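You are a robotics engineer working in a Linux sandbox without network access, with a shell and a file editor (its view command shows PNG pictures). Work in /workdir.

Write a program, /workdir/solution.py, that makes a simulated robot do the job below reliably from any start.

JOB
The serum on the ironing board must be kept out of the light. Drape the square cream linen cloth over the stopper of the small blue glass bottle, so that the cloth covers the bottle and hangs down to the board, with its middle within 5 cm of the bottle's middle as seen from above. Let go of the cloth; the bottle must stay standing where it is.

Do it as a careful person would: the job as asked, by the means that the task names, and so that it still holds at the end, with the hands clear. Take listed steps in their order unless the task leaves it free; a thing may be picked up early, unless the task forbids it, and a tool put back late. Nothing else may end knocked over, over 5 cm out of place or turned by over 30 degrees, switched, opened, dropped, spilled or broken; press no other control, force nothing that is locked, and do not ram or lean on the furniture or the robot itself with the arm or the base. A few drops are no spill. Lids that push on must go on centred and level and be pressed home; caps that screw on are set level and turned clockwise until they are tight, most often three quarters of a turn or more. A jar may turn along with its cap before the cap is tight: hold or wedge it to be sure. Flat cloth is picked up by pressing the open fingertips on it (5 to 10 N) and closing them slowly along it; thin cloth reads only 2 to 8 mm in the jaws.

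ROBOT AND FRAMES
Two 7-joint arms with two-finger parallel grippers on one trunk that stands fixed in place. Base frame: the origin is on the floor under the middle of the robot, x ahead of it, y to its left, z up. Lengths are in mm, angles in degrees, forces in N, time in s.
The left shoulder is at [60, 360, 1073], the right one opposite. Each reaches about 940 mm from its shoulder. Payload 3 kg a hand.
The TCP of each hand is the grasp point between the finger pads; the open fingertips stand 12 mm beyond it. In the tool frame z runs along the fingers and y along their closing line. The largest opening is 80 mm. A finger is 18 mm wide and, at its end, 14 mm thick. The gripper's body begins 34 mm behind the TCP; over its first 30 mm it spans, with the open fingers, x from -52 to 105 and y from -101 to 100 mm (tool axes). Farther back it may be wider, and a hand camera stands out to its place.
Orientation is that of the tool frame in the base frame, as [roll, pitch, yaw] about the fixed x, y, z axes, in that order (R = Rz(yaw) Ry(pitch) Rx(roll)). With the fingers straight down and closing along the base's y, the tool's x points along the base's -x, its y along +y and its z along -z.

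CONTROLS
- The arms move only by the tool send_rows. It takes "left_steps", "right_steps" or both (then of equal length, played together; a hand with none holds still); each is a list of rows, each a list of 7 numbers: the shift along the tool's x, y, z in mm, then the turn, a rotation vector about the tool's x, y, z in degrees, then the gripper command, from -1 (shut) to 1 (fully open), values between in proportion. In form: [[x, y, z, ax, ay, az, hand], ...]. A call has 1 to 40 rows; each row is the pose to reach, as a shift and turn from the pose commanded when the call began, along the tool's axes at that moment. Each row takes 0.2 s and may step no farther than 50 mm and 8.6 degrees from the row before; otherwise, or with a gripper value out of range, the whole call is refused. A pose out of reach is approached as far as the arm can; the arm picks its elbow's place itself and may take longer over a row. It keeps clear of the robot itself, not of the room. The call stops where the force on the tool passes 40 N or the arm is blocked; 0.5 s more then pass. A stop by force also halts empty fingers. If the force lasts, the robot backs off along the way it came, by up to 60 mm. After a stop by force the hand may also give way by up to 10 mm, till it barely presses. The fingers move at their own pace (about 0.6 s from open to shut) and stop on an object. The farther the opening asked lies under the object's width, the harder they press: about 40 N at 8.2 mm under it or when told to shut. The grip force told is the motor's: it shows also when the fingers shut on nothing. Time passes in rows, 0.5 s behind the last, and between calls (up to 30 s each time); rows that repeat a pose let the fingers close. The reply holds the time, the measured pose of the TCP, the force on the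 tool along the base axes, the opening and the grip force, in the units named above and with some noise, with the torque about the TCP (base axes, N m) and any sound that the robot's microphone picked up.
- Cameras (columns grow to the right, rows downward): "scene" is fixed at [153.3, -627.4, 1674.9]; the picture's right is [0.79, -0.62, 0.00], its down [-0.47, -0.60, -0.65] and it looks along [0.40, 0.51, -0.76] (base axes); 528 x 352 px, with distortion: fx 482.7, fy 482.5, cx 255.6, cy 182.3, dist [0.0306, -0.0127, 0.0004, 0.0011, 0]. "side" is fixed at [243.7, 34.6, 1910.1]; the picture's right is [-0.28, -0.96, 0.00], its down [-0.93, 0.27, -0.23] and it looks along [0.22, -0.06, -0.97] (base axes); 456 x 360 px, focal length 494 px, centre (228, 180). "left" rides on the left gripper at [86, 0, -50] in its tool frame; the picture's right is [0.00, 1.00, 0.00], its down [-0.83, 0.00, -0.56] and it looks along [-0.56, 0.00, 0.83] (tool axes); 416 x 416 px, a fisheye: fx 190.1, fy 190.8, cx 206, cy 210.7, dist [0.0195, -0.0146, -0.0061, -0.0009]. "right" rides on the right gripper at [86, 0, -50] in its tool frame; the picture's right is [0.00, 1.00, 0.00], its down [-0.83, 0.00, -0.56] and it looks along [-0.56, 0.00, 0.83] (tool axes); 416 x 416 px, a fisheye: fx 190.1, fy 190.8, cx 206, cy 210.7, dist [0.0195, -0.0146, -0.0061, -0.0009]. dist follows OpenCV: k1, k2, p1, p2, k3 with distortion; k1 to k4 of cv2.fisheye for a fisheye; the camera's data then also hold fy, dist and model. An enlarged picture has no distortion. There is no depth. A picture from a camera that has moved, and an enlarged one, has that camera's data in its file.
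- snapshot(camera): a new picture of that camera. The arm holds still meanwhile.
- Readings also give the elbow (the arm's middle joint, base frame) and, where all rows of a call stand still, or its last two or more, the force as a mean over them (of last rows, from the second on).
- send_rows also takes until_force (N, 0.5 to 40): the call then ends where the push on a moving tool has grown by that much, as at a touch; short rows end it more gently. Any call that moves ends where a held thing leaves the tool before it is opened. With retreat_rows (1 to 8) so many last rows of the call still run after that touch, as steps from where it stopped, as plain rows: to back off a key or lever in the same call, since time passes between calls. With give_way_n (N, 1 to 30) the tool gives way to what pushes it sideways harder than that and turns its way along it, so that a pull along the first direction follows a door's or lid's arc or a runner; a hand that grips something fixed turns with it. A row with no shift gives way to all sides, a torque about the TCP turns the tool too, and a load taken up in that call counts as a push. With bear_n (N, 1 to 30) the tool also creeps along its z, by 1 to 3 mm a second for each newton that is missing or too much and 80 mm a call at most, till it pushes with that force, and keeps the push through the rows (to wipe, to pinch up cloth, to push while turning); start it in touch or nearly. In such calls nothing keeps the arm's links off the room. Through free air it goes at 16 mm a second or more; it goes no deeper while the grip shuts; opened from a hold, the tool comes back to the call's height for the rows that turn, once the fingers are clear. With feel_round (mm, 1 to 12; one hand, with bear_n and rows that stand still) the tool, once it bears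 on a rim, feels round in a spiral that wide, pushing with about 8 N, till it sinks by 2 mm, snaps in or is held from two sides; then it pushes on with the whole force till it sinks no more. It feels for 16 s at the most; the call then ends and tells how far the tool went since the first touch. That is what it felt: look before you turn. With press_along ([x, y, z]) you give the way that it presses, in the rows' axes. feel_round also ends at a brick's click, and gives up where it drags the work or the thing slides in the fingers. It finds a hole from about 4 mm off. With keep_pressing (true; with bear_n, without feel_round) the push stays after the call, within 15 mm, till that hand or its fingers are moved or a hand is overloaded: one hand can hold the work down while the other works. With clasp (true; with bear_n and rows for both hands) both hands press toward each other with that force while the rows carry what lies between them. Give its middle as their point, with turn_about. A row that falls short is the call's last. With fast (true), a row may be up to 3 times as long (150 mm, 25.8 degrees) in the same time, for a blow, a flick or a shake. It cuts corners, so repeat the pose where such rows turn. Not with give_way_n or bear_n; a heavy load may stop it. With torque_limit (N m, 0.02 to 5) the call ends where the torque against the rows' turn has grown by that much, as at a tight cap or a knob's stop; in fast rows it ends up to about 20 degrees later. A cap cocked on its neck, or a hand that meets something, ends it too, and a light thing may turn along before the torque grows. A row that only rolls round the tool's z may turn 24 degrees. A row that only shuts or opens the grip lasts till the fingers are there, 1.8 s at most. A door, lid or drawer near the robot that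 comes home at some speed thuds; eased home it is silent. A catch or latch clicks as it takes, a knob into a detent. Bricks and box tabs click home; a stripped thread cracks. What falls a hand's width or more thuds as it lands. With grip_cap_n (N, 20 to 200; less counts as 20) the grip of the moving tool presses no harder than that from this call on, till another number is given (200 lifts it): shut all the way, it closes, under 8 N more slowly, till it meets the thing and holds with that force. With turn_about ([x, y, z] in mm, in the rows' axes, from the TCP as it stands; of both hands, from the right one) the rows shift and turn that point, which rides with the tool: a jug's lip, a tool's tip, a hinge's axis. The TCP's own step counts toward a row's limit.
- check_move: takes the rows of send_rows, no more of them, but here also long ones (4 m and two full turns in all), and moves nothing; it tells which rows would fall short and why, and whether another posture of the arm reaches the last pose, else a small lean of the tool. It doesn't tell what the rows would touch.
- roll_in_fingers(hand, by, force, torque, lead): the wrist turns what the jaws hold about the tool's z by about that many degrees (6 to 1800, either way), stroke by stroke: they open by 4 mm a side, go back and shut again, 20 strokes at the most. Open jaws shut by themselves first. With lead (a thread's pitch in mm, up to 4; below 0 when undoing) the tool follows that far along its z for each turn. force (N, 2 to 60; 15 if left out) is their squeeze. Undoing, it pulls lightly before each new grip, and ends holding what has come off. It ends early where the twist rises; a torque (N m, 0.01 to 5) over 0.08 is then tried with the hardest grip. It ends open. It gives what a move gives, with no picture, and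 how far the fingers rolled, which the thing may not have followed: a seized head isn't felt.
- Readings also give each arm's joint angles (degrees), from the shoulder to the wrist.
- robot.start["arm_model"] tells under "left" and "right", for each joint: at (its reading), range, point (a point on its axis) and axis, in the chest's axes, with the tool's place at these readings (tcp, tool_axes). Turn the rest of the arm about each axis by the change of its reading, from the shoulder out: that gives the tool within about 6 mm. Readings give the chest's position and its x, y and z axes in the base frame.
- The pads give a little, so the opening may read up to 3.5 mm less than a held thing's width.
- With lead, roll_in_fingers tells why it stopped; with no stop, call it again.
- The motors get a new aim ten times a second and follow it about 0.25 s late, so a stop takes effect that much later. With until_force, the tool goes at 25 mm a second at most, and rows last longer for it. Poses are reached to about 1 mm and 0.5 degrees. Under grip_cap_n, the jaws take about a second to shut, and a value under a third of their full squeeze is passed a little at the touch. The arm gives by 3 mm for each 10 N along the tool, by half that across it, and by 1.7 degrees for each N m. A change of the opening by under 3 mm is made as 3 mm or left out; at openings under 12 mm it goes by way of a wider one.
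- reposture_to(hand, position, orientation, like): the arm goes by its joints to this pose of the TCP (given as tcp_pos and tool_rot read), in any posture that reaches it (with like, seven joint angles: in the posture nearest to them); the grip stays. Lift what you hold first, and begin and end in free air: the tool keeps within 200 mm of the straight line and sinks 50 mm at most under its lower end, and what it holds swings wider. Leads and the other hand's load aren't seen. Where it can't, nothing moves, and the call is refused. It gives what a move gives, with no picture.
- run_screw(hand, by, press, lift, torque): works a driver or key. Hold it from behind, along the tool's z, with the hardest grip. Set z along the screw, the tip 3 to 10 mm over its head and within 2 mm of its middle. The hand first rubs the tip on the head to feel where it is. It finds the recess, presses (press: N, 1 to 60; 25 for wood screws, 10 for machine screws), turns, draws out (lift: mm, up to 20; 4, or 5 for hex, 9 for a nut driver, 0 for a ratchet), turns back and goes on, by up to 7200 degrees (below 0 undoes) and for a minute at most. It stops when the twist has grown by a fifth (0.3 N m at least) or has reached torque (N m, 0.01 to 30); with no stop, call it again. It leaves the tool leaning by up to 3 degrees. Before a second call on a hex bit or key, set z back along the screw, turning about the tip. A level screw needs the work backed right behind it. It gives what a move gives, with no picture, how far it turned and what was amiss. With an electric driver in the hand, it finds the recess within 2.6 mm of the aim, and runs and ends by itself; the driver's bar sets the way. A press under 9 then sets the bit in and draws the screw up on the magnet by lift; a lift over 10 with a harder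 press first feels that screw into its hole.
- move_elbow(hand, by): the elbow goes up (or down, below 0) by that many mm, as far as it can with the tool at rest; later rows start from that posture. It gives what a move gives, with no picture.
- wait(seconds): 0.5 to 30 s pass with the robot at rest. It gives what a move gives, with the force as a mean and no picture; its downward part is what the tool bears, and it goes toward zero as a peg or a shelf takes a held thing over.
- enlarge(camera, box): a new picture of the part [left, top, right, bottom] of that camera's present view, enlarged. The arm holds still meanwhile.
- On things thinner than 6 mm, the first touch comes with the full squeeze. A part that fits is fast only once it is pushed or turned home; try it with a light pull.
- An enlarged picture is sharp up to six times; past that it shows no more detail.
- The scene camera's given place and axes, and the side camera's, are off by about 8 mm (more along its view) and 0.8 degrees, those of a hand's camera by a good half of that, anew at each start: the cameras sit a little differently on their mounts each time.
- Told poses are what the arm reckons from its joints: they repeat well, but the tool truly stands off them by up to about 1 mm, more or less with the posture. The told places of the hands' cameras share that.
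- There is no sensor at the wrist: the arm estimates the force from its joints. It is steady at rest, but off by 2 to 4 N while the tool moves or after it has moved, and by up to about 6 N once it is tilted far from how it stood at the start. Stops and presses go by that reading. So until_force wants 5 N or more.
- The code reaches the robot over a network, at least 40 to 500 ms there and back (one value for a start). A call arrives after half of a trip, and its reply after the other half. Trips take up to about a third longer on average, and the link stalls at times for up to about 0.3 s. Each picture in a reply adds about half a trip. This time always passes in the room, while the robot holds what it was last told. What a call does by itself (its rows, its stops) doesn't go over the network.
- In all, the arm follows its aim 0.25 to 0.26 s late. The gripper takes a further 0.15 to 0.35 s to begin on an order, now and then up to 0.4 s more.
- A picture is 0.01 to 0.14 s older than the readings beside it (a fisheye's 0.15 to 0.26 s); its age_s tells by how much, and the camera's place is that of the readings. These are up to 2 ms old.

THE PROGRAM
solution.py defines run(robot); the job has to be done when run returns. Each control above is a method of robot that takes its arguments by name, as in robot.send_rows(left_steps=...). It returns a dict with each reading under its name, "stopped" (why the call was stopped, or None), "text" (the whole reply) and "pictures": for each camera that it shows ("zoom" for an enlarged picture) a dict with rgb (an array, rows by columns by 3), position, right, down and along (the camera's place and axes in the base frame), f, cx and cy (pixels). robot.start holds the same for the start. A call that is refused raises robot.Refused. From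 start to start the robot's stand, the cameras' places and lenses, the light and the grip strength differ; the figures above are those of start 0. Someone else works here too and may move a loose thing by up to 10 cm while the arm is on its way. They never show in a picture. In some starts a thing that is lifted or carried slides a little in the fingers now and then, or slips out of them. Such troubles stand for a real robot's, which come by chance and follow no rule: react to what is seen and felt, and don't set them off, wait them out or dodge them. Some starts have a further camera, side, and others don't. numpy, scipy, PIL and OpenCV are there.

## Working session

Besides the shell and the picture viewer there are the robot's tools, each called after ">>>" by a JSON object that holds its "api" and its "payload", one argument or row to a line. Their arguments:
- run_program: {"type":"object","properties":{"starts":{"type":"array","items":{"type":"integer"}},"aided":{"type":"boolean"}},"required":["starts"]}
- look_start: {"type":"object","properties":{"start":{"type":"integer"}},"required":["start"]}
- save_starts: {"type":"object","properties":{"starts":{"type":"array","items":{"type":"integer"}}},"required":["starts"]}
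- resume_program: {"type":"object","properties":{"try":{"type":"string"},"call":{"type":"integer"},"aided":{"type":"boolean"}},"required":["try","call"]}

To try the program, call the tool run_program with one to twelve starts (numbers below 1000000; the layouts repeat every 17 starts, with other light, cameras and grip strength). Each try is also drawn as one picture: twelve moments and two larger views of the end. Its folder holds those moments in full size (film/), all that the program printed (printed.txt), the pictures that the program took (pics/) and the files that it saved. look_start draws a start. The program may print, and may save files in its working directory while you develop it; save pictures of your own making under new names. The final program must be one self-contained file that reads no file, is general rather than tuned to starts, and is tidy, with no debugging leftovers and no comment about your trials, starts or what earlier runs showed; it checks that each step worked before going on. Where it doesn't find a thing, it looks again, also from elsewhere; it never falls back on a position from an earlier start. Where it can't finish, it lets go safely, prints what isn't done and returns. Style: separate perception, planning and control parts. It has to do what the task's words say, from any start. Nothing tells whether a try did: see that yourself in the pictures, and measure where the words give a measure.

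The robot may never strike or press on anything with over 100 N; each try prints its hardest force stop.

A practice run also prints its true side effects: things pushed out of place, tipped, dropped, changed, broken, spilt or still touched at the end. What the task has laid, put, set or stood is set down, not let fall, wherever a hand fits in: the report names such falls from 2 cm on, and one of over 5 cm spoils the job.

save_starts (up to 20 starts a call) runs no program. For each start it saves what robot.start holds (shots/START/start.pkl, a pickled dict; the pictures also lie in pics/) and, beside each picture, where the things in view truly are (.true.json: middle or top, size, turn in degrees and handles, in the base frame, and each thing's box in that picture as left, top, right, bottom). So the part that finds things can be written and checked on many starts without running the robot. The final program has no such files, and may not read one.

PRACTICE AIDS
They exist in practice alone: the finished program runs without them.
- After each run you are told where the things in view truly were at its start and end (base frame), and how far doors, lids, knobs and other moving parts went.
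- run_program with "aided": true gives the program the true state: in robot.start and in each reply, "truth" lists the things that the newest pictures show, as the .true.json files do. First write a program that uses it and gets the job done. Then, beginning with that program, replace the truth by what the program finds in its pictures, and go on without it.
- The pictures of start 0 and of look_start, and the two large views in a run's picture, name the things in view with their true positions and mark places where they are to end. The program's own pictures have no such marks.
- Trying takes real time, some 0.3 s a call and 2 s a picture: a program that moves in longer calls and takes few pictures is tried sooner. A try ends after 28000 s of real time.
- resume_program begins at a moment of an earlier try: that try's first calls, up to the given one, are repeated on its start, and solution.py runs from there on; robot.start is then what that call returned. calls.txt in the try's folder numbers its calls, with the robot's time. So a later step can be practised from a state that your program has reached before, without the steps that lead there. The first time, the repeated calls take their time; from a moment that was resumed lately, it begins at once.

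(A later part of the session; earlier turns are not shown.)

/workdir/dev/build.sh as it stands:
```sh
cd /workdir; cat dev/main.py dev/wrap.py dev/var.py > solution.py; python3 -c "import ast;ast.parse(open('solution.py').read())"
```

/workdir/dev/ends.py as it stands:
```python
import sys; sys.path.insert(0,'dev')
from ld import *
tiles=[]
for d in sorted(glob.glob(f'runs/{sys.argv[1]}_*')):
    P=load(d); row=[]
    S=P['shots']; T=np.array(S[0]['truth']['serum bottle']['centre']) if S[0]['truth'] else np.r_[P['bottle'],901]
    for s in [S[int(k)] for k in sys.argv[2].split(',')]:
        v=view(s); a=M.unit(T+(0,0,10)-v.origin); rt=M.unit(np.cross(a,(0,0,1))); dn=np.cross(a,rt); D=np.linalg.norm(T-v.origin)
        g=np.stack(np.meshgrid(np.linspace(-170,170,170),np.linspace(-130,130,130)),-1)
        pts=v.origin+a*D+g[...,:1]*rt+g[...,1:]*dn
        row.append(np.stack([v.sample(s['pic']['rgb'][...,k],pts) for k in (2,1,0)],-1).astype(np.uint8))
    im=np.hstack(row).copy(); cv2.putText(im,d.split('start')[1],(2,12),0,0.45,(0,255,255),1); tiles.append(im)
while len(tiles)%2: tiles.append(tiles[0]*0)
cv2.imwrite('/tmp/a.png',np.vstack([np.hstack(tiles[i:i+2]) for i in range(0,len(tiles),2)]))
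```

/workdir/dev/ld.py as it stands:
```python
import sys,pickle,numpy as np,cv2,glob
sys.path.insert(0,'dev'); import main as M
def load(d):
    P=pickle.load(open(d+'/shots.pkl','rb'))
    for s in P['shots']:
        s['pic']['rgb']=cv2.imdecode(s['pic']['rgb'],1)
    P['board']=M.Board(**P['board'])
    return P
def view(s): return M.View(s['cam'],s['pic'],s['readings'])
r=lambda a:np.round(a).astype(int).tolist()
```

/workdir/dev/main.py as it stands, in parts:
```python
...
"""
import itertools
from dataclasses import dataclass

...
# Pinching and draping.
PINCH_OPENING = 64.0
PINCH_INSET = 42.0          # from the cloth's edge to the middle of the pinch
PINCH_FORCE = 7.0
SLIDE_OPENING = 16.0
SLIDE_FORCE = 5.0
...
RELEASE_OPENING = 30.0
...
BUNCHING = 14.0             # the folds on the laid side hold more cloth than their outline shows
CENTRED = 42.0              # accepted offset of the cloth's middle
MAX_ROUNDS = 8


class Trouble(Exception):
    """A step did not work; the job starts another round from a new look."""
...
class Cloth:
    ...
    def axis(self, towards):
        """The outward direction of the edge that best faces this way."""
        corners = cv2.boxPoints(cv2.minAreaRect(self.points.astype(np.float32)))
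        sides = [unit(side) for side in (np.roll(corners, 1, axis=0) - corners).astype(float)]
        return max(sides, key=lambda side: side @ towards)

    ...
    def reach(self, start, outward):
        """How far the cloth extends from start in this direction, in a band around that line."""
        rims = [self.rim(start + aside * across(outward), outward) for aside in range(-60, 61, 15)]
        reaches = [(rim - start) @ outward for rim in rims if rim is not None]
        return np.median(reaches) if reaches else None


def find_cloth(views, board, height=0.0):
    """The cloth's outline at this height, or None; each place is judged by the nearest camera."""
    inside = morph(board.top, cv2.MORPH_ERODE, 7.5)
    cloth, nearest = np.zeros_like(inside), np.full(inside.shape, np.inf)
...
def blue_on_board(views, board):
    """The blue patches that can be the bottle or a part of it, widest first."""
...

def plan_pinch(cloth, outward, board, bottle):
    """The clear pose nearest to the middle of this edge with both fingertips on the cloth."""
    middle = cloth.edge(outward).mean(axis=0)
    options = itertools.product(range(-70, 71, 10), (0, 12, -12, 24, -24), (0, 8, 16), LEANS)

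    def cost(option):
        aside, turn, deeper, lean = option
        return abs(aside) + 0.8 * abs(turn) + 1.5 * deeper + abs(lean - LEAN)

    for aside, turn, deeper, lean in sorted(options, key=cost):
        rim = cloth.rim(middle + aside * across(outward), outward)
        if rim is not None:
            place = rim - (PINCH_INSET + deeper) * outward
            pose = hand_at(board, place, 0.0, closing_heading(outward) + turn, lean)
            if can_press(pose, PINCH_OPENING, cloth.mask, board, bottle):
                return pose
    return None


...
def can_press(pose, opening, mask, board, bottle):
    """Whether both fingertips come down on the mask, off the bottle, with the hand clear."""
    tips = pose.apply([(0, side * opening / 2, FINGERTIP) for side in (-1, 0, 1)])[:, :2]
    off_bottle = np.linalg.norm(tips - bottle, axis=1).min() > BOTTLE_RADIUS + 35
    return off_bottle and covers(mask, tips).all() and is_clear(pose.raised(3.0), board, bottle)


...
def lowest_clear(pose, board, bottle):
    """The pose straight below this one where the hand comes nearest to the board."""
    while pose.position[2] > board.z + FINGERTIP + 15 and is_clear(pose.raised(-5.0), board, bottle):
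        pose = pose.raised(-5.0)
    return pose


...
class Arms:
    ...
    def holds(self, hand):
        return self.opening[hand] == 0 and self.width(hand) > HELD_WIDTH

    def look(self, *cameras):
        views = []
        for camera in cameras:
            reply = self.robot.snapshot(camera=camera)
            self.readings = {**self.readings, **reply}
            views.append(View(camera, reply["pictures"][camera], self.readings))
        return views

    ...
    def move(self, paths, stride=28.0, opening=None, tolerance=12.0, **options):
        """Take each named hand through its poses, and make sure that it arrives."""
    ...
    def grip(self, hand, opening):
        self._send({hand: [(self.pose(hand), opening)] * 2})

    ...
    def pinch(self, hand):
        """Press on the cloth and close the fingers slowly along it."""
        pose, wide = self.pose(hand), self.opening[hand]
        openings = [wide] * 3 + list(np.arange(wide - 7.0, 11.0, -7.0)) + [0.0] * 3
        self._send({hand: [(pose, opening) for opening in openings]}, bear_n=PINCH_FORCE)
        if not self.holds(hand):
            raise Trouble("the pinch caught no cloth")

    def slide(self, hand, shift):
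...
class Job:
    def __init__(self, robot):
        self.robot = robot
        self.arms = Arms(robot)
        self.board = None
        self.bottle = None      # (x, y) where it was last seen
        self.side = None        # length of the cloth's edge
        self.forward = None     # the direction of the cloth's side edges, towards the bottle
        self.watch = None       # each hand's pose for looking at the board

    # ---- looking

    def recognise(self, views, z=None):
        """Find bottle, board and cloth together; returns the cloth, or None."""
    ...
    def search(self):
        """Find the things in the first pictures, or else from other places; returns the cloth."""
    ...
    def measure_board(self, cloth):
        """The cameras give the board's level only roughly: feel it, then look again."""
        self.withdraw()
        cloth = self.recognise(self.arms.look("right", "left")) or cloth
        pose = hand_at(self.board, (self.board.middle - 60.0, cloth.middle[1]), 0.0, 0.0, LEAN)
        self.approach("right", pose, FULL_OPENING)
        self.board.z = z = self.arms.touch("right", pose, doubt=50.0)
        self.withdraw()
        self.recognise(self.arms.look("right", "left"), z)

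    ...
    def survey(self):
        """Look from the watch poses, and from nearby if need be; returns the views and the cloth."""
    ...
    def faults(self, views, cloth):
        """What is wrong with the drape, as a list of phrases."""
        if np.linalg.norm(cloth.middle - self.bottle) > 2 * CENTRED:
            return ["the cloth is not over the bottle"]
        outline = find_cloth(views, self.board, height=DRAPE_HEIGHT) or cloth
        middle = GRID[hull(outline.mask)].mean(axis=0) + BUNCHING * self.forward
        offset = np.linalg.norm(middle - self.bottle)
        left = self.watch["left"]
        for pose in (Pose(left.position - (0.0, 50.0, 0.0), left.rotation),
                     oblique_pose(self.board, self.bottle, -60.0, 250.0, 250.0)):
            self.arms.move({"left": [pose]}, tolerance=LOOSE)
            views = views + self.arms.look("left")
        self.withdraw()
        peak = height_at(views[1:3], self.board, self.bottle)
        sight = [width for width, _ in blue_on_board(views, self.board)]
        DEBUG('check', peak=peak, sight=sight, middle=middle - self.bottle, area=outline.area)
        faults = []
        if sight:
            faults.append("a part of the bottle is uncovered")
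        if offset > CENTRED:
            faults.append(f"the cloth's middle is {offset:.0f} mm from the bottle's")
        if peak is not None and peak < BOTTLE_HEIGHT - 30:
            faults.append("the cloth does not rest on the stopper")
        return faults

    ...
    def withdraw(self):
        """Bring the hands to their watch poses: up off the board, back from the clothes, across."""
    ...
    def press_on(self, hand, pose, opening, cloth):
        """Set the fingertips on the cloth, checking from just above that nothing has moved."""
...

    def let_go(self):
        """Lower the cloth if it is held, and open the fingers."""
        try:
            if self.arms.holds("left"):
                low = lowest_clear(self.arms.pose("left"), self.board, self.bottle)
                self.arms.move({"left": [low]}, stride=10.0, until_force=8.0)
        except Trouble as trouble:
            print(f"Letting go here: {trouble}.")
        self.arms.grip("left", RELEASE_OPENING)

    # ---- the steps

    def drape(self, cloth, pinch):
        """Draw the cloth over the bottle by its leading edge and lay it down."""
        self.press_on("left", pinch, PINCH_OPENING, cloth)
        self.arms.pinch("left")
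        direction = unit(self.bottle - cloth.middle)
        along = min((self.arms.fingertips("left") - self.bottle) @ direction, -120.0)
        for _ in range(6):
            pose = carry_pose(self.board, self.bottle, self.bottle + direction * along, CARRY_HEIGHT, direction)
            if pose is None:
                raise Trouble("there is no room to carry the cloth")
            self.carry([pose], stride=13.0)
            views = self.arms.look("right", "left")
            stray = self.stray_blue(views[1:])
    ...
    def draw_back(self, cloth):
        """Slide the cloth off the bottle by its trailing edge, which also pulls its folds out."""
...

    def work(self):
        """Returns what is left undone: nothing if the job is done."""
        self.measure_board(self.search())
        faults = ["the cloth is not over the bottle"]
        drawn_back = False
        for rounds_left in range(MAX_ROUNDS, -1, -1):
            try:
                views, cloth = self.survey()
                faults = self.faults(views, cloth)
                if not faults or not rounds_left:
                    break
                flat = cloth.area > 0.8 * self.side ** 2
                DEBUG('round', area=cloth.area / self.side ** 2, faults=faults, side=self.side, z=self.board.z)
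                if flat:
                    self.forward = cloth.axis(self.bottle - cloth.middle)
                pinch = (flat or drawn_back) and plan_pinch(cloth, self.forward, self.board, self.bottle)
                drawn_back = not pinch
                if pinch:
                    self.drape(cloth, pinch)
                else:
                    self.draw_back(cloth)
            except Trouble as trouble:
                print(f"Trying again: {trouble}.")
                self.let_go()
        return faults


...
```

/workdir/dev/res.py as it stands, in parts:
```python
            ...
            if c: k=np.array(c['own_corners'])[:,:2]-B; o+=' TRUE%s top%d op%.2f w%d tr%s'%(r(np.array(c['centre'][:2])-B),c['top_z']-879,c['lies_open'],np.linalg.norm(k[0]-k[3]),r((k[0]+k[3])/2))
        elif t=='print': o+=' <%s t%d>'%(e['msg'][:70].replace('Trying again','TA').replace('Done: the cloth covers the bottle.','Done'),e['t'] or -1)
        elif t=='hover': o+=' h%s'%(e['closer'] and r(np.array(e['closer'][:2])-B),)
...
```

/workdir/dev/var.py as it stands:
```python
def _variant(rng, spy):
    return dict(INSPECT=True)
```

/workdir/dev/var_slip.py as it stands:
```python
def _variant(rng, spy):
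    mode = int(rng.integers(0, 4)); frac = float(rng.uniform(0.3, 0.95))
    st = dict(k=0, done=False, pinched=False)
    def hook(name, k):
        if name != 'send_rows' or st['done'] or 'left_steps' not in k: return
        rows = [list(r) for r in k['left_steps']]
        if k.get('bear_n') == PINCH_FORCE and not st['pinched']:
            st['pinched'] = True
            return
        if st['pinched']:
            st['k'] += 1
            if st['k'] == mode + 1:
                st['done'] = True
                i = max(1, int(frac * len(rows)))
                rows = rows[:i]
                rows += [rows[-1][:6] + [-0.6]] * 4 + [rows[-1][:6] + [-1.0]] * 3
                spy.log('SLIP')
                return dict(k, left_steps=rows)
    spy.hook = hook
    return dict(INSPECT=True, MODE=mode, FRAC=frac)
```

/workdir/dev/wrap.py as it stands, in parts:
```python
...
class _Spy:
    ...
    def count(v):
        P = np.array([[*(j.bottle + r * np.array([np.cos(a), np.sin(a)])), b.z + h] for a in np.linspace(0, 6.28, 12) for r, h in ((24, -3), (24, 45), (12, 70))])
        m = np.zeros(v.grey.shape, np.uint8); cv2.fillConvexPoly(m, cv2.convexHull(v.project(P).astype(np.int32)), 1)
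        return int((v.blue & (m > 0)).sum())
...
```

View /tmp/a.png

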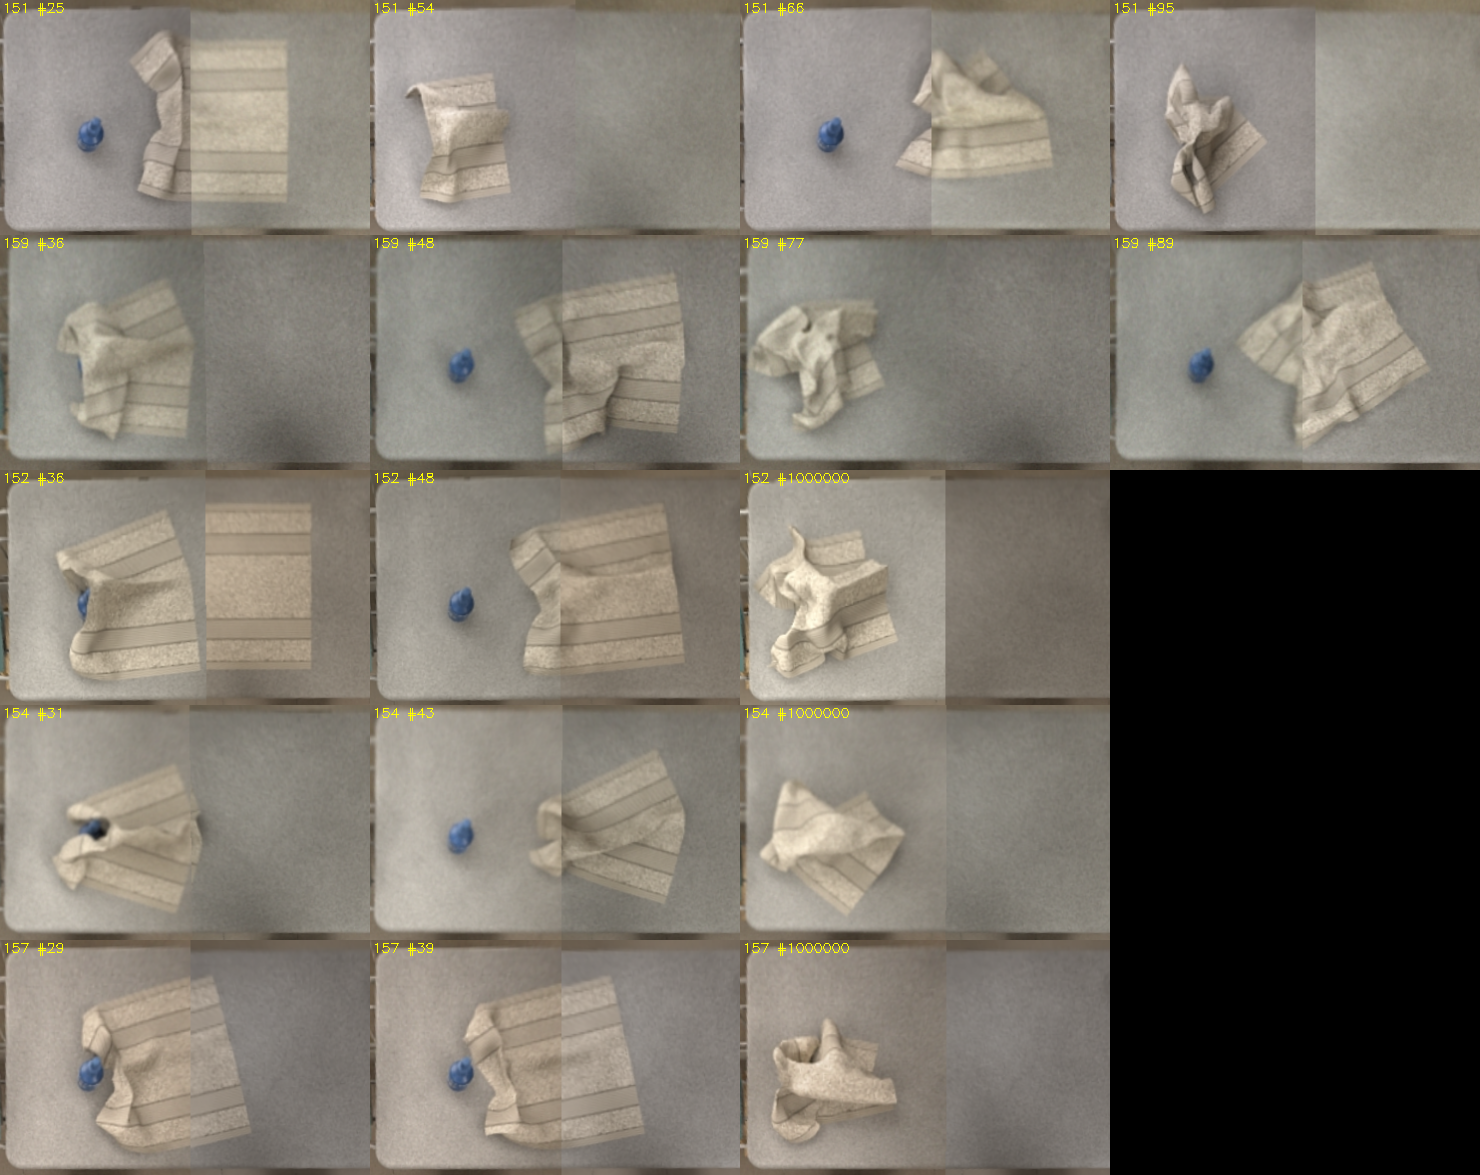

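```bash
cd /workdir/dev && cp main.py main_v2.py && python3 - <<'EOF'
s=open('main.py').read()
def rep(a,b,n=1):
    global s
    assert s.count(a)==n,(a,s.count(a))
    s=s.replace(a,b)
rep('''PINCH_OPENING = 64.0
PINCH_INSET = 42.0          # from the cloth's edge to the middle of the pinch
''','''PINCH_OPENING = 64.0
NARROW_OPENING = 34.0       # for pinching an edge that is folded over
PINCH_INSET = 10.0          # from the cloth's edge to the nearer fingertip
''')
rep('''CENTRED = 42.0              # accepted offset of the cloth's middle
MAX_ROUNDS = 8
''','''CENTRED = 42.0              # accepted offset of the cloth's middle
SPECK = 10.0                # a blue patch narrower than this is not a gap in the cover
FLAT = 0.92                 # share of its full area that an unfolded cloth shows
MAX_ROUNDS = 10
''')
rep('''        return np.median(reaches) if reaches else None

''','''        return np.median(reaches) if reaches else None

    def length(self, direction):
        return sum(self.reach(self.middle, side * direction) or 0.0 for side in (-1, 1))

''')
rep('''def plan_pinch(cloth, outward, board, bottle):
''','''def pinch_opening(folded):
    """The more of the cloth's length lies folded away, the less of it the pinch may gather."""
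    return float(np.interp(folded, (15.0, 45.0), (PINCH_OPENING, NARROW_OPENING)))


def plan_pinch(cloth, outward, opening, board, bottle):
''')
rep('''            place = rim - (PINCH_INSET + deeper) * outward
''','''            place = rim - (PINCH_INSET + opening / 2 + deeper) * outward
''')
rep("if can_press(pose, PINCH_OPENING, cloth.mask, board, bottle):","if can_press(pose, opening, cloth.mask, board, bottle):")
rep('''        sight = [width for width, _ in blue_on_board(views, self.board)]
        DEBUG('check', peak=peak, sight=sight, middle=middle - self.bottle, area=outline.area)
        faults = []
        if sight:
''','''        DEBUG('check', peak=peak, sight=[w for w, _ in blue_on_board(views, self.board)], middle=middle - self.bottle, area=outline.area)
        faults = []
        if any(width > SPECK for width, _ in blue_on_board(views, self.board)):
''')
rep('''    def drape(self, cloth, pinch):
        """Draw the cloth over the bottle by its leading edge and lay it down."""
        self.press_on("left", pinch, PINCH_OPENING, cloth)
        self.arms.pinch("left")
        direction''','''    def pick_up(self, cloth):
        """Pinch the edge that faces the bottle; returns False if there is no room for that."""
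        opening = PINCH_OPENING if self.missed else pinch_opening(self.side - cloth.length(self.forward))
        pose = plan_pinch(cloth, self.forward, opening, self.board, self.bottle)
        if pose is None:
            return False
        DEBUG('open', o=round(opening), length=round(cloth.length(self.forward)))
        self.press_on("left", pose, opening, cloth)
        self.arms.pinch("left")
        self.missed = not self.arms.holds("left")
        if self.missed:
            raise Trouble("the pinch caught no cloth")
        return True

    def drape(self, cloth):
        """Draw the held edge over the bottle and lay it down."""
        direction''')
rep('''bear_n=PINCH_FORCE)
        if not self.holds(hand):
            raise Trouble("the pinch caught no cloth")
''','''bear_n=PINCH_FORCE)
''')
rep('''        self.watch = None       # each hand's pose for looking at the board
''','''        self.watch = None       # each hand's pose for looking at the board
        self.level_felt = False
        self.missed = False     # the last pinch caught nothing
        self.drawn_back = False
''')
rep('''        self.withdraw()
        self.recognise(self.arms.look("right", "left"), z)
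''','''        self.withdraw()
        self.recognise(self.arms.look("right", "left"), z)
        self.level_felt = True
''')
i=s.index('    def work(self):')
s=s[:i]+'''    def advance(self, cloth):
        """Drape the cloth if it lies ready for that; otherwise make it ready."""
        flat = cloth.area > FLAT * self.side ** 2
        if flat:
            self.forward = cloth.axis(self.bottle - cloth.middle)
        if (flat or self.drawn_back) and self.pick_up(cloth):
            self.drawn_back = False
            self.drape(cloth)
        else:
            self.draw_back(cloth)
            self.drawn_back = True

    def work(self):
        """Look, judge and act by turns; returns what is left undone, if anything."""
        for rounds_left in range(MAX_ROUNDS, -1, -1):
            try:
                if not self.level_felt:
                    self.measure_board(self.search())
                views, cloth = self.survey()
                faults = self.faults(views, cloth)
                if not faults or not rounds_left:
                    return faults
                DEBUG('round', area=cloth.area / self.side ** 2, faults=faults, side=self.side, z=self.board.z)
                self.advance(cloth)
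            except (Trouble, self.robot.Refused) as trouble:
                print(f"A step failed: {trouble}.")
                faults = [str(trouble)]
                self.back_off()
        return faults


def DEBUG(*a, **k): pass


def run(robot):
    faults = Job(robot).work()
    print("Not done: " + "; ".join(faults) + "." if faults else "Done: the cloth covers the bottle.")
'''
rep('''    def let_go(self):
        """Lower the cloth if it is held, and open the fingers."""
        try:
            if self.arms.holds("left"):
                low = lowest_clear(self.arms.pose("left"), self.board, self.bottle)
                self.arms.move({"left": [low]}, stride=10.0, until_force=8.0)
        except Trouble as trouble:
            print(f"Letting go here: {trouble}.")
        self.arms.grip("left", RELEASE_OPENING)
''','''    def back_off(self):
        """Lower the cloth if it is held, let go of it and take the hands away, as far as each works."""
        if self.board is None:
            return
        if self.arms.holds("left"):
            low = lowest_clear(self.arms.pose("left"), self.board, self.bottle)
            with contextlib.suppress(Trouble, self.robot.Refused):
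                self.arms.move({"left": [low]}, stride=10.0, until_force=8.0)
        with contextlib.suppress(Trouble, self.robot.Refused):
            self.arms.grip("left", max(self.arms.opening["left"], RELEASE_OPENING))
            self.withdraw()
''')
rep("import itertools\n","import contextlib\nimport itertools\n")
open('main.py','w').write(s)
EOF
sed -i "s/replace('Trying again','TA')/replace('A step failed','TA')/" res.py
cp var_slip.py var.py; sh build.sh
```

```text
(no output)
```

>>> {"api": "run_program", "payload": {
  "starts": [151,159,152,154,160,161,162,163,164,165],
  "aided": true
}}

```text
start 151: the program ran to its end; ended at 117 s after 67 calls; force stops 0; side effects: none; picture: runs/014_start151/film.png
truly, at the start (base frame, mm): linen guest cloth middle [530.0, -138.0, 880.0], its own corners [[670.0, -277.0, 880.0], [670.0, 2.0, 880.0], [390.0, 3.0, 880.0], [390.0, -277.0, 880.0]], 100% lying open; ironing board top top [530.0, -137.0, 879.0], turned -90.0 degrees; iron heat dial middle [515.0, 309.0, 939.0], turned to 0.0 degrees (shut 0.0, open 270.0); iron middle [530.0, 309.0, 936.0], turned -180.0 degrees; serum cap middle [490.0, 100.0, 938.0], turned 90.0 degrees; serum bottle middle [490.0, 100.0, 901.0], turned 90.0 degrees; deodorant cap middle [560.0, -430.0, 969.0], turned 90.0 degrees; deodorant stick middle [560.0, -430.0, 919.0], turned 90.0 degrees; ironing board middle [530.0, -250.0, 439.0], turned -90.0 degrees; iron plug middle [938.0, 309.0, 920.0], turned -90.0 degrees
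truly, at the end (base frame, mm): linen guest cloth middle [487.0, 119.0, 906.0], its own corners [[583.0, -16.0, 880.0], [530.0, 228.0, 886.0], [398.0, 182.0, 880.0], [406.0, -11.0, 880.0]], 58% lying open; ironing board top top [530.0, -138.0, 879.0], turned -90.0 degrees; serum cap middle [490.0, 100.0, 938.0], turned 90.0 degrees; iron heat dial middle [515.0, 309.0, 939.0], turned to 0.0 degrees (shut 0.0, open 270.0); serum bottle middle [490.0, 100.0, 901.0], turned 90.0 degrees; iron middle [530.0, 309.0, 936.0], turned -180.0 degrees; ironing board middle [530.0, -250.0, 439.0], turned -90.0 degrees; deodorant cap middle [560.0, -430.0, 969.0], turned 90.0 degrees; deodorant stick middle [560.0, -430.0, 919.0], turned 90.0 degrees
truly, parts that move: iron heat dial turns from 0 (shut) to 270 (open) degrees: 0 at the start, 0 to 0 on the way, 0 at the end

start 159: the program ran to its end; ended at 119 s after 80 calls; force stops 0; side effects: none; picture: runs/014_start159/film.png
truly, at the start (base frame, mm): linen guest cloth middle [530.0, -88.0, 880.0], its own corners [[670.0, -227.0, 880.0], [670.0, 52.0, 880.0], [390.0, 53.0, 880.0], [390.0, -227.0, 880.0]], 100% lying open; ironing board top top [530.0, -87.0, 879.0], turned -90.0 degrees; serum cap middle [490.0, 150.0, 938.0], turned 90.0 degrees; serum bottle middle [490.0, 150.0, 901.0], turned 90.0 degrees; deodorant cap middle [560.0, -380.0, 969.0], turned 90.0 degrees; iron heat dial middle [515.0, 359.0, 939.0], turned to 0.0 degrees (shut 0.0, open 270.0); deodorant stick middle [560.0, -380.0, 919.0], turned 90.0 degrees; ironing board middle [530.0, -200.0, 439.0], turned -90.0 degrees; iron middle [530.0, 359.0, 936.0], turned -180.0 degrees
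truly, at the end (base frame, mm): linen guest cloth middle [501.0, 165.0, 905.0], its own corners [[612.0, 42.0, 880.0], [519.0, 273.0, 880.0], [379.0, 266.0, 880.0], [439.0, 48.0, 880.0]], 55% lying open; ironing board top top [530.0, -88.0, 879.0], turned -90.0 degrees; serum cap middle [490.0, 150.0, 938.0], turned 90.0 degrees; iron heat dial middle [515.0, 359.0, 939.0], turned to 0.0 degrees (shut 0.0, open 270.0); serum bottle middle [490.0, 150.0, 901.0], turned 90.0 degrees; iron middle [530.0, 359.0, 936.0], turned -180.0 degrees; ironing board middle [530.0, -200.0, 439.0], turned -90.0 degrees; deodorant cap middle [560.0, -380.0, 969.0], turned 90.0 degrees; deodorant stick middle [560.0, -380.0, 919.0], turned 90.0 degrees
truly, parts that move: iron heat dial turns from 0 (shut) to 270 (open) degrees: 0 at the start, 0 to 0 on the way, 0 at the end

start 152: the program ran to its end; ended at 115 s after 75 calls; force stops 0; side effects: none; picture: runs/014_start152/film.png
truly, at the start (base frame, mm): linen guest cloth middle [580.0, -138.0, 880.0], its own corners [[720.0, -277.0, 880.0], [720.0, 2.0, 880.0], [440.0, 3.0, 880.0], [440.0, -277.0, 880.0]], 100% lying open; ironing board top top [580.0, -137.0, 879.0], turned -90.0 degrees; serum cap middle [540.0, 100.0, 938.0], turned 90.0 degrees; iron heat dial middle [565.0, 309.0, 939.0], turned to 0.0 degrees (shut 0.0, open 270.0); serum bottle middle [540.0, 100.0, 901.0], turned 90.0 degrees; iron middle [580.0, 309.0, 936.0], turned -180.0 degrees; deodorant cap middle [610.0, -430.0, 969.0], turned 90.0 degrees; deodorant stick middle [610.0, -430.0, 919.0], turned 90.0 degrees; ironing board middle [580.0, -250.0, 439.0], turned -90.0 degrees; blouse on a hanger middle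 [610.0, -116.0, 1545.0], turned 91.0 degrees; t-shirt on a hanger middle [673.0, -107.0, 1496.0], turned 89.0 degrees
truly, at the end (base frame, mm): linen guest cloth middle [552.0, 120.0, 903.0], its own corners [[683.0, 21.0, 880.0], [559.0, 234.0, 880.0], [435.0, 203.0, 884.0], [488.0, -9.0, 880.0]], 56% lying open; ironing board top top [580.0, -138.0, 879.0], turned -90.0 degrees; serum cap middle [540.0, 100.0, 938.0], turned 90.0 degrees; iron heat dial middle [565.0, 309.0, 939.0], turned to 0.0 degrees (shut 0.0, open 270.0); serum bottle middle [540.0, 100.0, 901.0], turned 90.0 degrees; iron middle [580.0, 309.0, 936.0], turned -180.0 degrees; ironing board middle [580.0, -250.0, 439.0], turned -90.0 degrees; deodorant cap middle [610.0, -430.0, 969.0], turned 90.0 degrees; deodorant stick middle [610.0, -430.0, 919.0], turned 90.0 degrees
truly, parts that move: iron heat dial turns from 0 (shut) to 270 (open) degrees: 0 at the start, 0 to 0 on the way, 0 at the end

start 154: the program ran to its end; ended at 110 s after 75 calls; force stops 0; side effects: none; picture: runs/014_start154/film.png
truly, at the start (base frame, mm): linen guest cloth middle [530.0, -138.0, 880.0], its own corners [[670.0, -277.0, 880.0], [670.0, 2.0, 880.0], [390.0, 3.0, 880.0], [390.0, -277.0, 880.0]], 100% lying open; ironing board top top [530.0, -137.0, 879.0], turned -90.0 degrees; serum cap middle [490.0, 100.0, 938.0], turned 90.0 degrees; serum bottle middle [490.0, 100.0, 901.0], turned 90.0 degrees; iron heat dial middle [515.0, 309.0, 939.0], turned to 0.0 degrees (shut 0.0, open 270.0); iron middle [530.0, 309.0, 936.0], turned -180.0 degrees; deodorant cap middle [560.0, -430.0, 969.0], turned 90.0 degrees; deodorant stick middle [560.0, -430.0, 919.0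], turned 90.0 degrees; ironing board middle [530.0, -250.0, 439.0], turned -90.0 degrees
truly, at the end (base frame, mm): linen guest cloth middle [501.0, 108.0, 906.0], its own corners [[610.0, -6.0, 880.0], [510.0, 196.0, 882.0], [395.0, 166.0, 880.0], [468.0, -18.0, 880.0]], 46% lying open; ironing board top top [530.0, -138.0, 879.0], turned -90.0 degrees; serum cap middle [490.0, 100.0, 938.0], turned 90.0 degrees; iron heat dial middle [515.0, 309.0, 939.0], turned to 0.0 degrees (shut 0.0, open 270.0); serum bottle middle [490.0, 100.0, 901.0], turned 90.0 degrees; iron middle [530.0, 309.0, 936.0], turned -180.0 degrees; ironing board middle [530.0, -250.0, 439.0], turned -90.0 degrees; deodorant cap middle [560.0, -430.0, 969.0], turned 90.0 degrees; deodorant stick middle [560.0, -430.0, 919.0], turned 90.0 degrees
truly, parts that move: iron heat dial turns from 0 (shut) to 270 (open) degrees: 0 at the start, 0 to 0 on the way, 0 at the end

start 160: the program ran to its end; ended at 133 s after 83 calls; force stops 0; side effects: none; picture: runs/014_start160/film.png
truly, at the start (base frame, mm): linen guest cloth middle [530.0, -137.0, 880.0], its own corners [[670.0, -277.0, 880.0], [670.0, 3.0, 880.0], [390.0, 3.0, 880.0], [390.0, -277.0, 880.0]], 100% lying open; ironing board top top [530.0, -137.0, 879.0], turned -90.0 degrees; iron heat dial middle [515.0, 309.0, 939.0], turned to 0.0 degrees (shut 0.0, open 270.0); serum cap middle [490.0, 100.0, 938.0], turned 90.0 degrees; iron middle [530.0, 309.0, 936.0], turned -180.0 degrees; serum bottle middle [490.0, 100.0, 901.0], turned 90.0 degrees; deodorant cap middle [560.0, -430.0, 969.0], turned 90.0 degrees; ironing board middle [530.0, -249.0, 439.0], turned -90.0 degrees; deodorant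 stick middle [560.0, -430.0, 919.0], turned 90.0 degrees; iron plug middle [937.0, 309.0, 920.0], turned -90.0 degrees
truly, at the end (base frame, mm): linen guest cloth middle [494.0, 99.0, 904.0], its own corners [[543.0, -24.0, 880.0], [567.0, 133.0, 882.0], [363.0, 183.0, 882.0], [450.0, -5.0, 880.0]], 43% lying open; ironing board top top [530.0, -137.0, 879.0], turned -90.0 degrees; serum cap middle [490.0, 100.0, 938.0], turned 90.0 degrees; serum bottle middle [490.0, 100.0, 901.0], turned 90.0 degrees; iron heat dial middle [515.0, 309.0, 939.0], turned to 0.0 degrees (shut 0.0, open 270.0); iron middle [530.0, 309.0, 936.0], turned -180.0 degrees; ironing board middle [530.0, -249.0, 439.0], turned -90.0 degrees; deodorant cap middle [560.0, -430.0, 969.0], turned 90.0 degrees; deodorant stick middle [560.0, -430.0, 919.0], turned 90.0 degrees
truly, parts that move: iron heat dial turns from 0 (shut) to 270 (open) degrees: 0 at the start, 0 to 0 on the way, 0 at the end

start 161: the program ran to its end; ended at 120 s after 67 calls; force stops 0; side effects: none; picture: runs/014_start161/film.png
truly, at the start (base frame, mm): linen guest cloth middle [580.0, -137.0, 880.0], its own corners [[720.0, -277.0, 880.0], [720.0, 3.0, 880.0], [440.0, 3.0, 880.0], [440.0, -277.0, 880.0]], 100% lying open; ironing board top top [580.0, -137.0, 879.0], turned -90.0 degrees; iron heat dial middle [565.0, 309.0, 939.0], turned to 0.0 degrees (shut 0.0, open 270.0); iron middle [580.0, 309.0, 936.0], turned -180.0 degrees; serum cap middle [540.0, 100.0, 938.0], turned 90.0 degrees; serum bottle middle [540.0, 100.0, 901.0], turned 90.0 degrees; deodorant cap middle [610.0, -430.0, 969.0], turned 90.0 degrees; deodorant stick middle [610.0, -430.0,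 919.0], turned 90.0 degrees; ironing board middle [580.0, -249.0, 439.0], turned -90.0 degrees; iron plug middle [987.0, 309.0, 920.0], turned -90.0 degrees
truly, at the end (base frame, mm): linen guest cloth middle [537.0, 122.0, 907.0], its own corners [[654.0, 12.0, 880.0], [524.0, 197.0, 880.0], [475.0, 236.0, 887.0], [476.0, -19.0, 880.0]], 56% lying open; ironing board top top [580.0, -137.0, 879.0], turned -90.0 degrees; serum cap middle [540.0, 100.0, 938.0], turned 90.0 degrees; iron heat dial middle [565.0, 309.0, 939.0], turned to 0.0 degrees (shut 0.0, open 270.0); serum bottle middle [540.0, 100.0, 901.0], turned 90.0 degrees; iron middle [580.0, 309.0, 936.0], turned -180.0 degrees; ironing board middle [580.0, -249.0, 439.0], turned -90.0 degrees; deodorant cap middle [610.0, -430.0, 969.0], turned 90.0 degrees; deodorant stick middle [610.0, -430.0, 919.0], turned 90.0 degrees
truly, parts that move: iron heat dial turns from 0 (shut) to 270 (open) degrees: 0 at the start, 0 to 0 on the way, 0 at the end

start 162: the program ran to its end; ended at 155 s after 83 calls; force stops 0; side effects: none; picture: runs/014_start162/film.png
truly, at the start (base frame, mm): linen guest cloth middle [530.0, -88.0, 880.0], its own corners [[670.0, -227.0, 880.0], [670.0, 52.0, 880.0], [390.0, 53.0, 880.0], [390.0, -227.0, 880.0]], 100% lying open; ironing board top top [530.0, -87.0, 879.0], turned -90.0 degrees; serum cap middle [490.0, 150.0, 938.0], turned 90.0 degrees; deodorant cap middle [560.0, -380.0, 969.0], turned 90.0 degrees; serum bottle middle [490.0, 150.0, 901.0], turned 90.0 degrees; deodorant stick middle [560.0, -380.0, 919.0], turned 90.0 degrees; iron heat dial middle [515.0, 359.0, 939.0], turned to 0.0 degrees (shut 0.0, open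 270.0); ironing board middle [530.0, -200.0, 439.0], turned -90.0 degrees; iron middle [530.0, 359.0, 936.0], turned -180.0 degrees
truly, at the end (base frame, mm): linen guest cloth middle [507.0, 166.0, 904.0], its own corners [[622.0, 71.0, 880.0], [533.0, 294.0, 880.0], [390.0, 234.0, 882.0], [480.0, 50.0, 880.0]], 48% lying open; ironing board top top [530.0, -88.0, 879.0], turned -90.0 degrees; serum cap middle [490.0, 150.0, 938.0], turned 90.0 degrees; iron heat dial middle [515.0, 359.0, 939.0], turned to 0.0 degrees (shut 0.0, open 270.0); serum bottle middle [490.0, 150.0, 901.0], turned 90.0 degrees; iron middle [530.0, 359.0, 936.0], turned -180.0 degrees; ironing board middle [530.0, -200.0, 439.0], turned -90.0 degrees; deodorant cap middle [560.0, -380.0, 969.0], turned 90.0 degrees; deodorant stick middle [560.0, -380.0, 919.0], turned 90.0 degrees
truly, parts that move: iron heat dial turns from 0 (shut) to 270 (open) degrees: 0 at the start, 0 to 0 on the way, 0 at the end

start 163: the program ran to its end; ended at 101 s after 67 calls; force stops 0; side effects: none; picture: runs/014_start163/film.png
truly, at the start (base frame, mm): linen guest cloth middle [530.0, -137.0, 880.0], its own corners [[670.0, -277.0, 880.0], [670.0, 3.0, 880.0], [390.0, 3.0, 880.0], [390.0, -277.0, 880.0]], 100% lying open; ironing board top top [530.0, -137.0, 879.0], turned -90.0 degrees; iron heat dial middle [515.0, 309.0, 939.0], turned to 0.0 degrees (shut 0.0, open 270.0); serum cap middle [490.0, 100.0, 938.0], turned 90.0 degrees; deodorant cap middle [560.0, -430.0, 969.0], turned 90.0 degrees; serum bottle middle [490.0, 100.0, 901.0], turned 90.0 degrees; deodorant stick middle [560.0, -430.0, 919.0], turned 90.0 degrees; iron middle [530.0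, 309.0, 936.0], turned -180.0 degrees; ironing board middle [530.0, -249.0, 439.0], turned -90.0 degrees
truly, at the end (base frame, mm): linen guest cloth middle [498.0, 123.0, 906.0], its own corners [[608.0, 8.0, 880.0], [524.0, 192.0, 885.0], [427.0, 252.0, 880.0], [427.0, -16.0, 880.0]], 56% lying open; ironing board top top [530.0, -137.0, 879.0], turned -90.0 degrees; serum cap middle [490.0, 100.0, 938.0], turned 90.0 degrees; iron heat dial middle [515.0, 309.0, 939.0], turned to 0.0 degrees (shut 0.0, open 270.0); serum bottle middle [490.0, 100.0, 901.0], turned 90.0 degrees; iron middle [530.0, 309.0, 936.0], turned -180.0 degrees; ironing board middle [530.0, -249.0, 439.0], turned -90.0 degrees; deodorant cap middle [560.0, -430.0, 969.0], turned 90.0 degrees; deodorant stick middle [560.0, -430.0, 919.0], turned 90.0 degrees
truly, parts that move: iron heat dial turns from 0 (shut) to 270 (open) degrees: 0 at the start, 0 to 0 on the way, 0 at the end

start 164: the program ran to its end; ended at 120 s after 70 calls; force stops 0; side effects: none; picture: runs/014_start164/film.png
truly, at the start (base frame, mm): linen guest cloth middle [580.0, -137.0, 880.0], its own corners [[720.0, -277.0, 880.0], [720.0, 3.0, 880.0], [440.0, 3.0, 880.0], [440.0, -277.0, 880.0]], 100% lying open; ironing board top top [580.0, -137.0, 879.0], turned -90.0 degrees; serum cap middle [540.0, 100.0, 938.0], turned 90.0 degrees; iron heat dial middle [565.0, 309.0, 939.0], turned to 0.0 degrees (shut 0.0, open 270.0); serum bottle middle [540.0, 100.0, 901.0], turned 90.0 degrees; iron middle [580.0, 309.0, 936.0], turned -180.0 degrees; deodorant cap middle [610.0, -430.0, 969.0], turned 90.0 degrees; ironing board middle [580.0, -249.0, 439.0], turned -90.0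 degrees; deodorant stick middle [610.0, -430.0, 919.0], turned 90.0 degrees
truly, at the end (base frame, mm): linen guest cloth middle [549.0, 120.0, 912.0], its own corners [[670.0, 31.0, 880.0], [602.0, 200.0, 880.0], [432.0, 199.0, 886.0], [495.0, -10.0, 880.0]], 47% lying open; ironing board top top [580.0, -137.0, 879.0], turned -90.0 degrees; serum cap middle [540.0, 100.0, 938.0], turned 90.0 degrees; iron heat dial middle [565.0, 309.0, 939.0], turned to 0.0 degrees (shut 0.0, open 270.0); serum bottle middle [540.0, 100.0, 901.0], turned 90.0 degrees; iron middle [580.0, 309.0, 936.0], turned -180.0 degrees; ironing board middle [580.0, -249.0, 439.0], turned -90.0 degrees; deodorant cap middle [610.0, -430.0, 969.0], turned 90.0 degrees; deodorant stick middle [610.0, -430.0, 919.0], turned 90.0 degrees
truly, parts that move: iron heat dial turns from 0 (shut) to 270 (open) degrees: 0 at the start, 0 to 0 on the way, 0 at the end

start 165: the program ran to its end; ended at 120 s after 83 calls; force stops 0; side effects: none; picture: runs/014_start165/film.png
truly, at the start (base frame, mm): linen guest cloth middle [530.0, -88.0, 880.0], its own corners [[670.0, -227.0, 880.0], [670.0, 52.0, 880.0], [390.0, 53.0, 880.0], [390.0, -227.0, 880.0]], 100% lying open; ironing board top top [530.0, -87.0, 879.0], turned -90.0 degrees; iron heat dial middle [515.0, 359.0, 939.0], turned to 0.0 degrees (shut 0.0, open 270.0); deodorant cap middle [560.0, -380.0, 969.0], turned 90.0 degrees; serum cap middle [490.0, 150.0, 938.0], turned 90.0 degrees; iron middle [530.0, 359.0, 936.0], turned -180.0 degrees; deodorant stick middle [560.0, -380.0, 919.0], turned 90.0 degrees; serum bottle middle [490.0, 150.0, 901.0], turned 90.0 degrees; ironing board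 middle [530.0, -200.0, 439.0], turned -90.0 degrees
truly, at the end (base frame, mm): linen guest cloth middle [491.0, 167.0, 906.0], its own corners [[597.0, 68.0, 880.0], [475.0, 276.0, 883.0], [419.0, 256.0, 880.0], [449.0, 55.0, 880.0]], 45% lying open; ironing board top top [530.0, -88.0, 879.0], turned -90.0 degrees; serum cap middle [490.0, 150.0, 938.0], turned 90.0 degrees; serum bottle middle [490.0, 150.0, 901.0], turned 90.0 degrees; iron heat dial middle [515.0, 359.0, 939.0], turned to 0.0 degrees (shut 0.0, open 270.0); iron middle [530.0, 359.0, 936.0], turned -180.0 degrees; ironing board middle [530.0, -200.0, 439.0], turned -90.0 degrees; deodorant cap middle [560.0, -380.0, 969.0], turned 90.0 degrees; deodorant stick middle [560.0, -380.0, 919.0], turned 90.0 degrees
truly, parts that move: iron heat dial turns from 0 (shut) to 270 (open) degrees: 0 at the start, 0 to 0 on the way, 0 at the end
```

```bash
cd /workdir && python3 dev/res.py 014; python3 dev/ends.py 014 -4,-3,-2,-1
```

```text
151 [0,0.4]
   #13 R z1 a1.00  open {'o': 64,'length': 279} h[36,-144] SLIP {} <TA: the left hand fell short of its goal. t40>
   #25 R z1 a0.83  h[37,-315]
   #35 R z1 a0.91  open {'o': 52,'length': 251} h[17,-175] d(-177 s126) d(-78 s120) d(-33 s119) be[-1,1] laid z65 CHK pk80.0 s[] m[-10,16] TRUE[-3,19] top85 op0.58 w177 tr[4,-114] <Done t112> blue[0,0]
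152 [2,0.6]
   #13 R z1 a1.00  open {'o': 64,'length': 277} h[37,-144] d(-148 s144) d(-59 s144) SLIP {} <TA: the left hand fell short of its goal. t41>
   #31 R z1 a0.55  h[18,-168]
   #43 R z1 a0.83  open {'o': 44,'length': 242} h[0,-166] d(-164 s111) d(-93 s111) d(-43 s113) be[-1,-1] laid z65 CHK pk68.0 s[] m[10,24] TRUE[12,20] top77 op0.56 w197 tr[46,-94] <Done t110> blue[0,0]
154 [2,0.4]
   #13 R z1 a1.00  open {'o': 64,'length': 287} h[34,-136] d(-144 s135) d(-69 s129) SLIP {} <TA: the left hand fell short of its goal. t40>
   #31 R z1 a0.67  h[7,-172]
   #43 R z1 a0.91  open {'o': 64,'length': 276} h[-24,-174] d(-173 s109) d(-96 s104) d(-50 s104) be[-3,2] laid z65 CHK pk74.0 s[] m[18,6] TRUE[11,8] top76 op0.46 w142 tr[49,-112] <Done t105> blue[0,0]
159 [2,0.7]
   #13 R z0 a1.00  open {'o': 64,'length': 282} h[36,-141] d(-146 s148) d(-57 s141) SLIP {} <TA: the left hand fell short of its goal. t38> CHK pk82.0 s[40,24,13] m[2,-51] TRUE[3,-56] top91 op0.63 w271 tr[34,-149]
   #36 R z0 a0.56 ['a part of the bottle is uncovered',"the cloth's middle is 51 mm from the bottle's"] h[7,-155]
   #48 R z0 a0.84  open {'o': 59,'length': 262} h[-2,-186] d(-187 s100) d(-103 s98) d(-56 s99) be[-1,2] laid z65 CHK pk62.0 s[] m[10,21] TRUE[11,15] top75 op0.55 w173 tr[36,-105] <Done t114> blue[0,0]
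160 [3,0.6]
   #13 R z1 a1.00  open {'o': 64,'length': 272} h[39,-149] d(-146 s135) d(-68 s137) d(-18 s134) SLIP {} <TA: the left hand fell short of its goal. t45> CHK pk92.0 s[35,16,5] m[7,-26] TRUE[10,-32] top93 op0.63 w273 tr[38,-134]
   #39 R z1 a0.62 ['a part of the bottle is uncovered'] h[16,-145]
   #51 R z1 a0.89  open {'o': 47,'length': 242} h[-4,-168] d(-161 s96) d(-108 s100) d(-53 s103) be[2,-6] laid z65 CHK pk70.0 s[] m[-9,8] TRUE[4,-1] top79 op0.43 w94 tr[6,-114] <Done t128> blue[0,0]
161 [0,0.4]
   #13 R z1 a1.00  open {'o': 64,'length': 286} h[33,-131] SLIP {} <TA: the left hand fell short of its goal. t41>
   #25 R z1 a0.81  h[18,-311]
   #35 R z1 a0.86  open {'o': 50,'length': 252} h[27,-157] d(-168 s126) d(-78 s121) d(-33 s118) be[-3,9] laid z65 CHK pk74.0 s[] m[-5,17] TRUE[-3,22] top75 op0.56 w180 tr[25,-104] <Done t114> blue[0,0]
162 [3,0.6]
   #13 R z1 a1.00  open {'o': 64,'length': 282} h[39,-139] d(-148 s145) d(-59 s140) d(-14 s139) SLIP {} <TA: the left hand fell short of its goal. t53> CHK pk76.0 s[19] m[-1,-26] TRUE[4,-27] top95 op0.65 w273 tr[26,-128]
   #39 R z1 a0.61 ['a part of the bottle is uncovered'] h[8,-135]
   #51 R z1 a0.77  open {'o': 64,'length': 267} h[-2,-164] d(-166 s121) d(-84 s115) d(-38 s116) be[2,3] laid z65 CHK pk72.0 s[] m[16,35] TRUE[17,16] top76 op0.48 w143 tr[61,-90] <Done t148> blue[0,0]
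163 [0,0.5]
   #13 R z1 a1.00  open {'o': 64,'length': 279} h[41,-138] SLIP {} <TA: the left hand fell short of its goal. t33>
   #25 R z1 a0.79  h[37,-308]
   #35 R z1 a0.92  open {'o': 59,'length': 256} h[28,-169] d(-174 s116) d(-88 s113) d(-40 s113) be[5,4] laid z65 CHK pk66.0 s[] m[6,19] TRUE[8,23] top83 op0.56 w182 tr[28,-104] <Done t95> blue[0,0]
164 [1,0.7]
   #13 R z1 a1.00  open {'o': 64,'length': 279} h[34,-139] d(-147 s138) SLIP {} <TA: the left hand fell short of its goal. t45>
   #28 R z1 a0.71  h[18,-207]
   #38 R z1 a0.89  open {'o': 63,'length': 262} h[-1,-168] d(-170 s88) d(-115 s99) d(-56 s96) be[-1,4] laid z100 CHK pk64.0 s[] m[2,24] TRUE[9,20] top80 op0.47 w179 tr[42,-90] <Done t114> blue[0,0]
165 [3,0.9]
   #13 R z1 a1.00  open {'o': 64,'length': 276} h[30,-144] d(-146 s130) d(-73 s138) d(-16 s136) SLIP {} <TA: the cloth slipped out of the fingers. t42> CHK pk68.0 s[15] m[2,-16] TRUE[7,-22] top92 op0.69 w274 tr[31,-128]
   #39 R z1 a0.65 ['a part of the bottle is uncovered'] h[0,-134]
   #51 R z1 a0.80  open {'o': 60,'length': 258} h[1,-181] d(-177 s95) d(-109 s96) d(-59 s87) be[-6,-3] laid z100 CHK pk74.0 s[] m[2,25] TRUE[1,17] top79 op0.45 w148 tr[33,-88] <Done t115> blue[0,0]
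```

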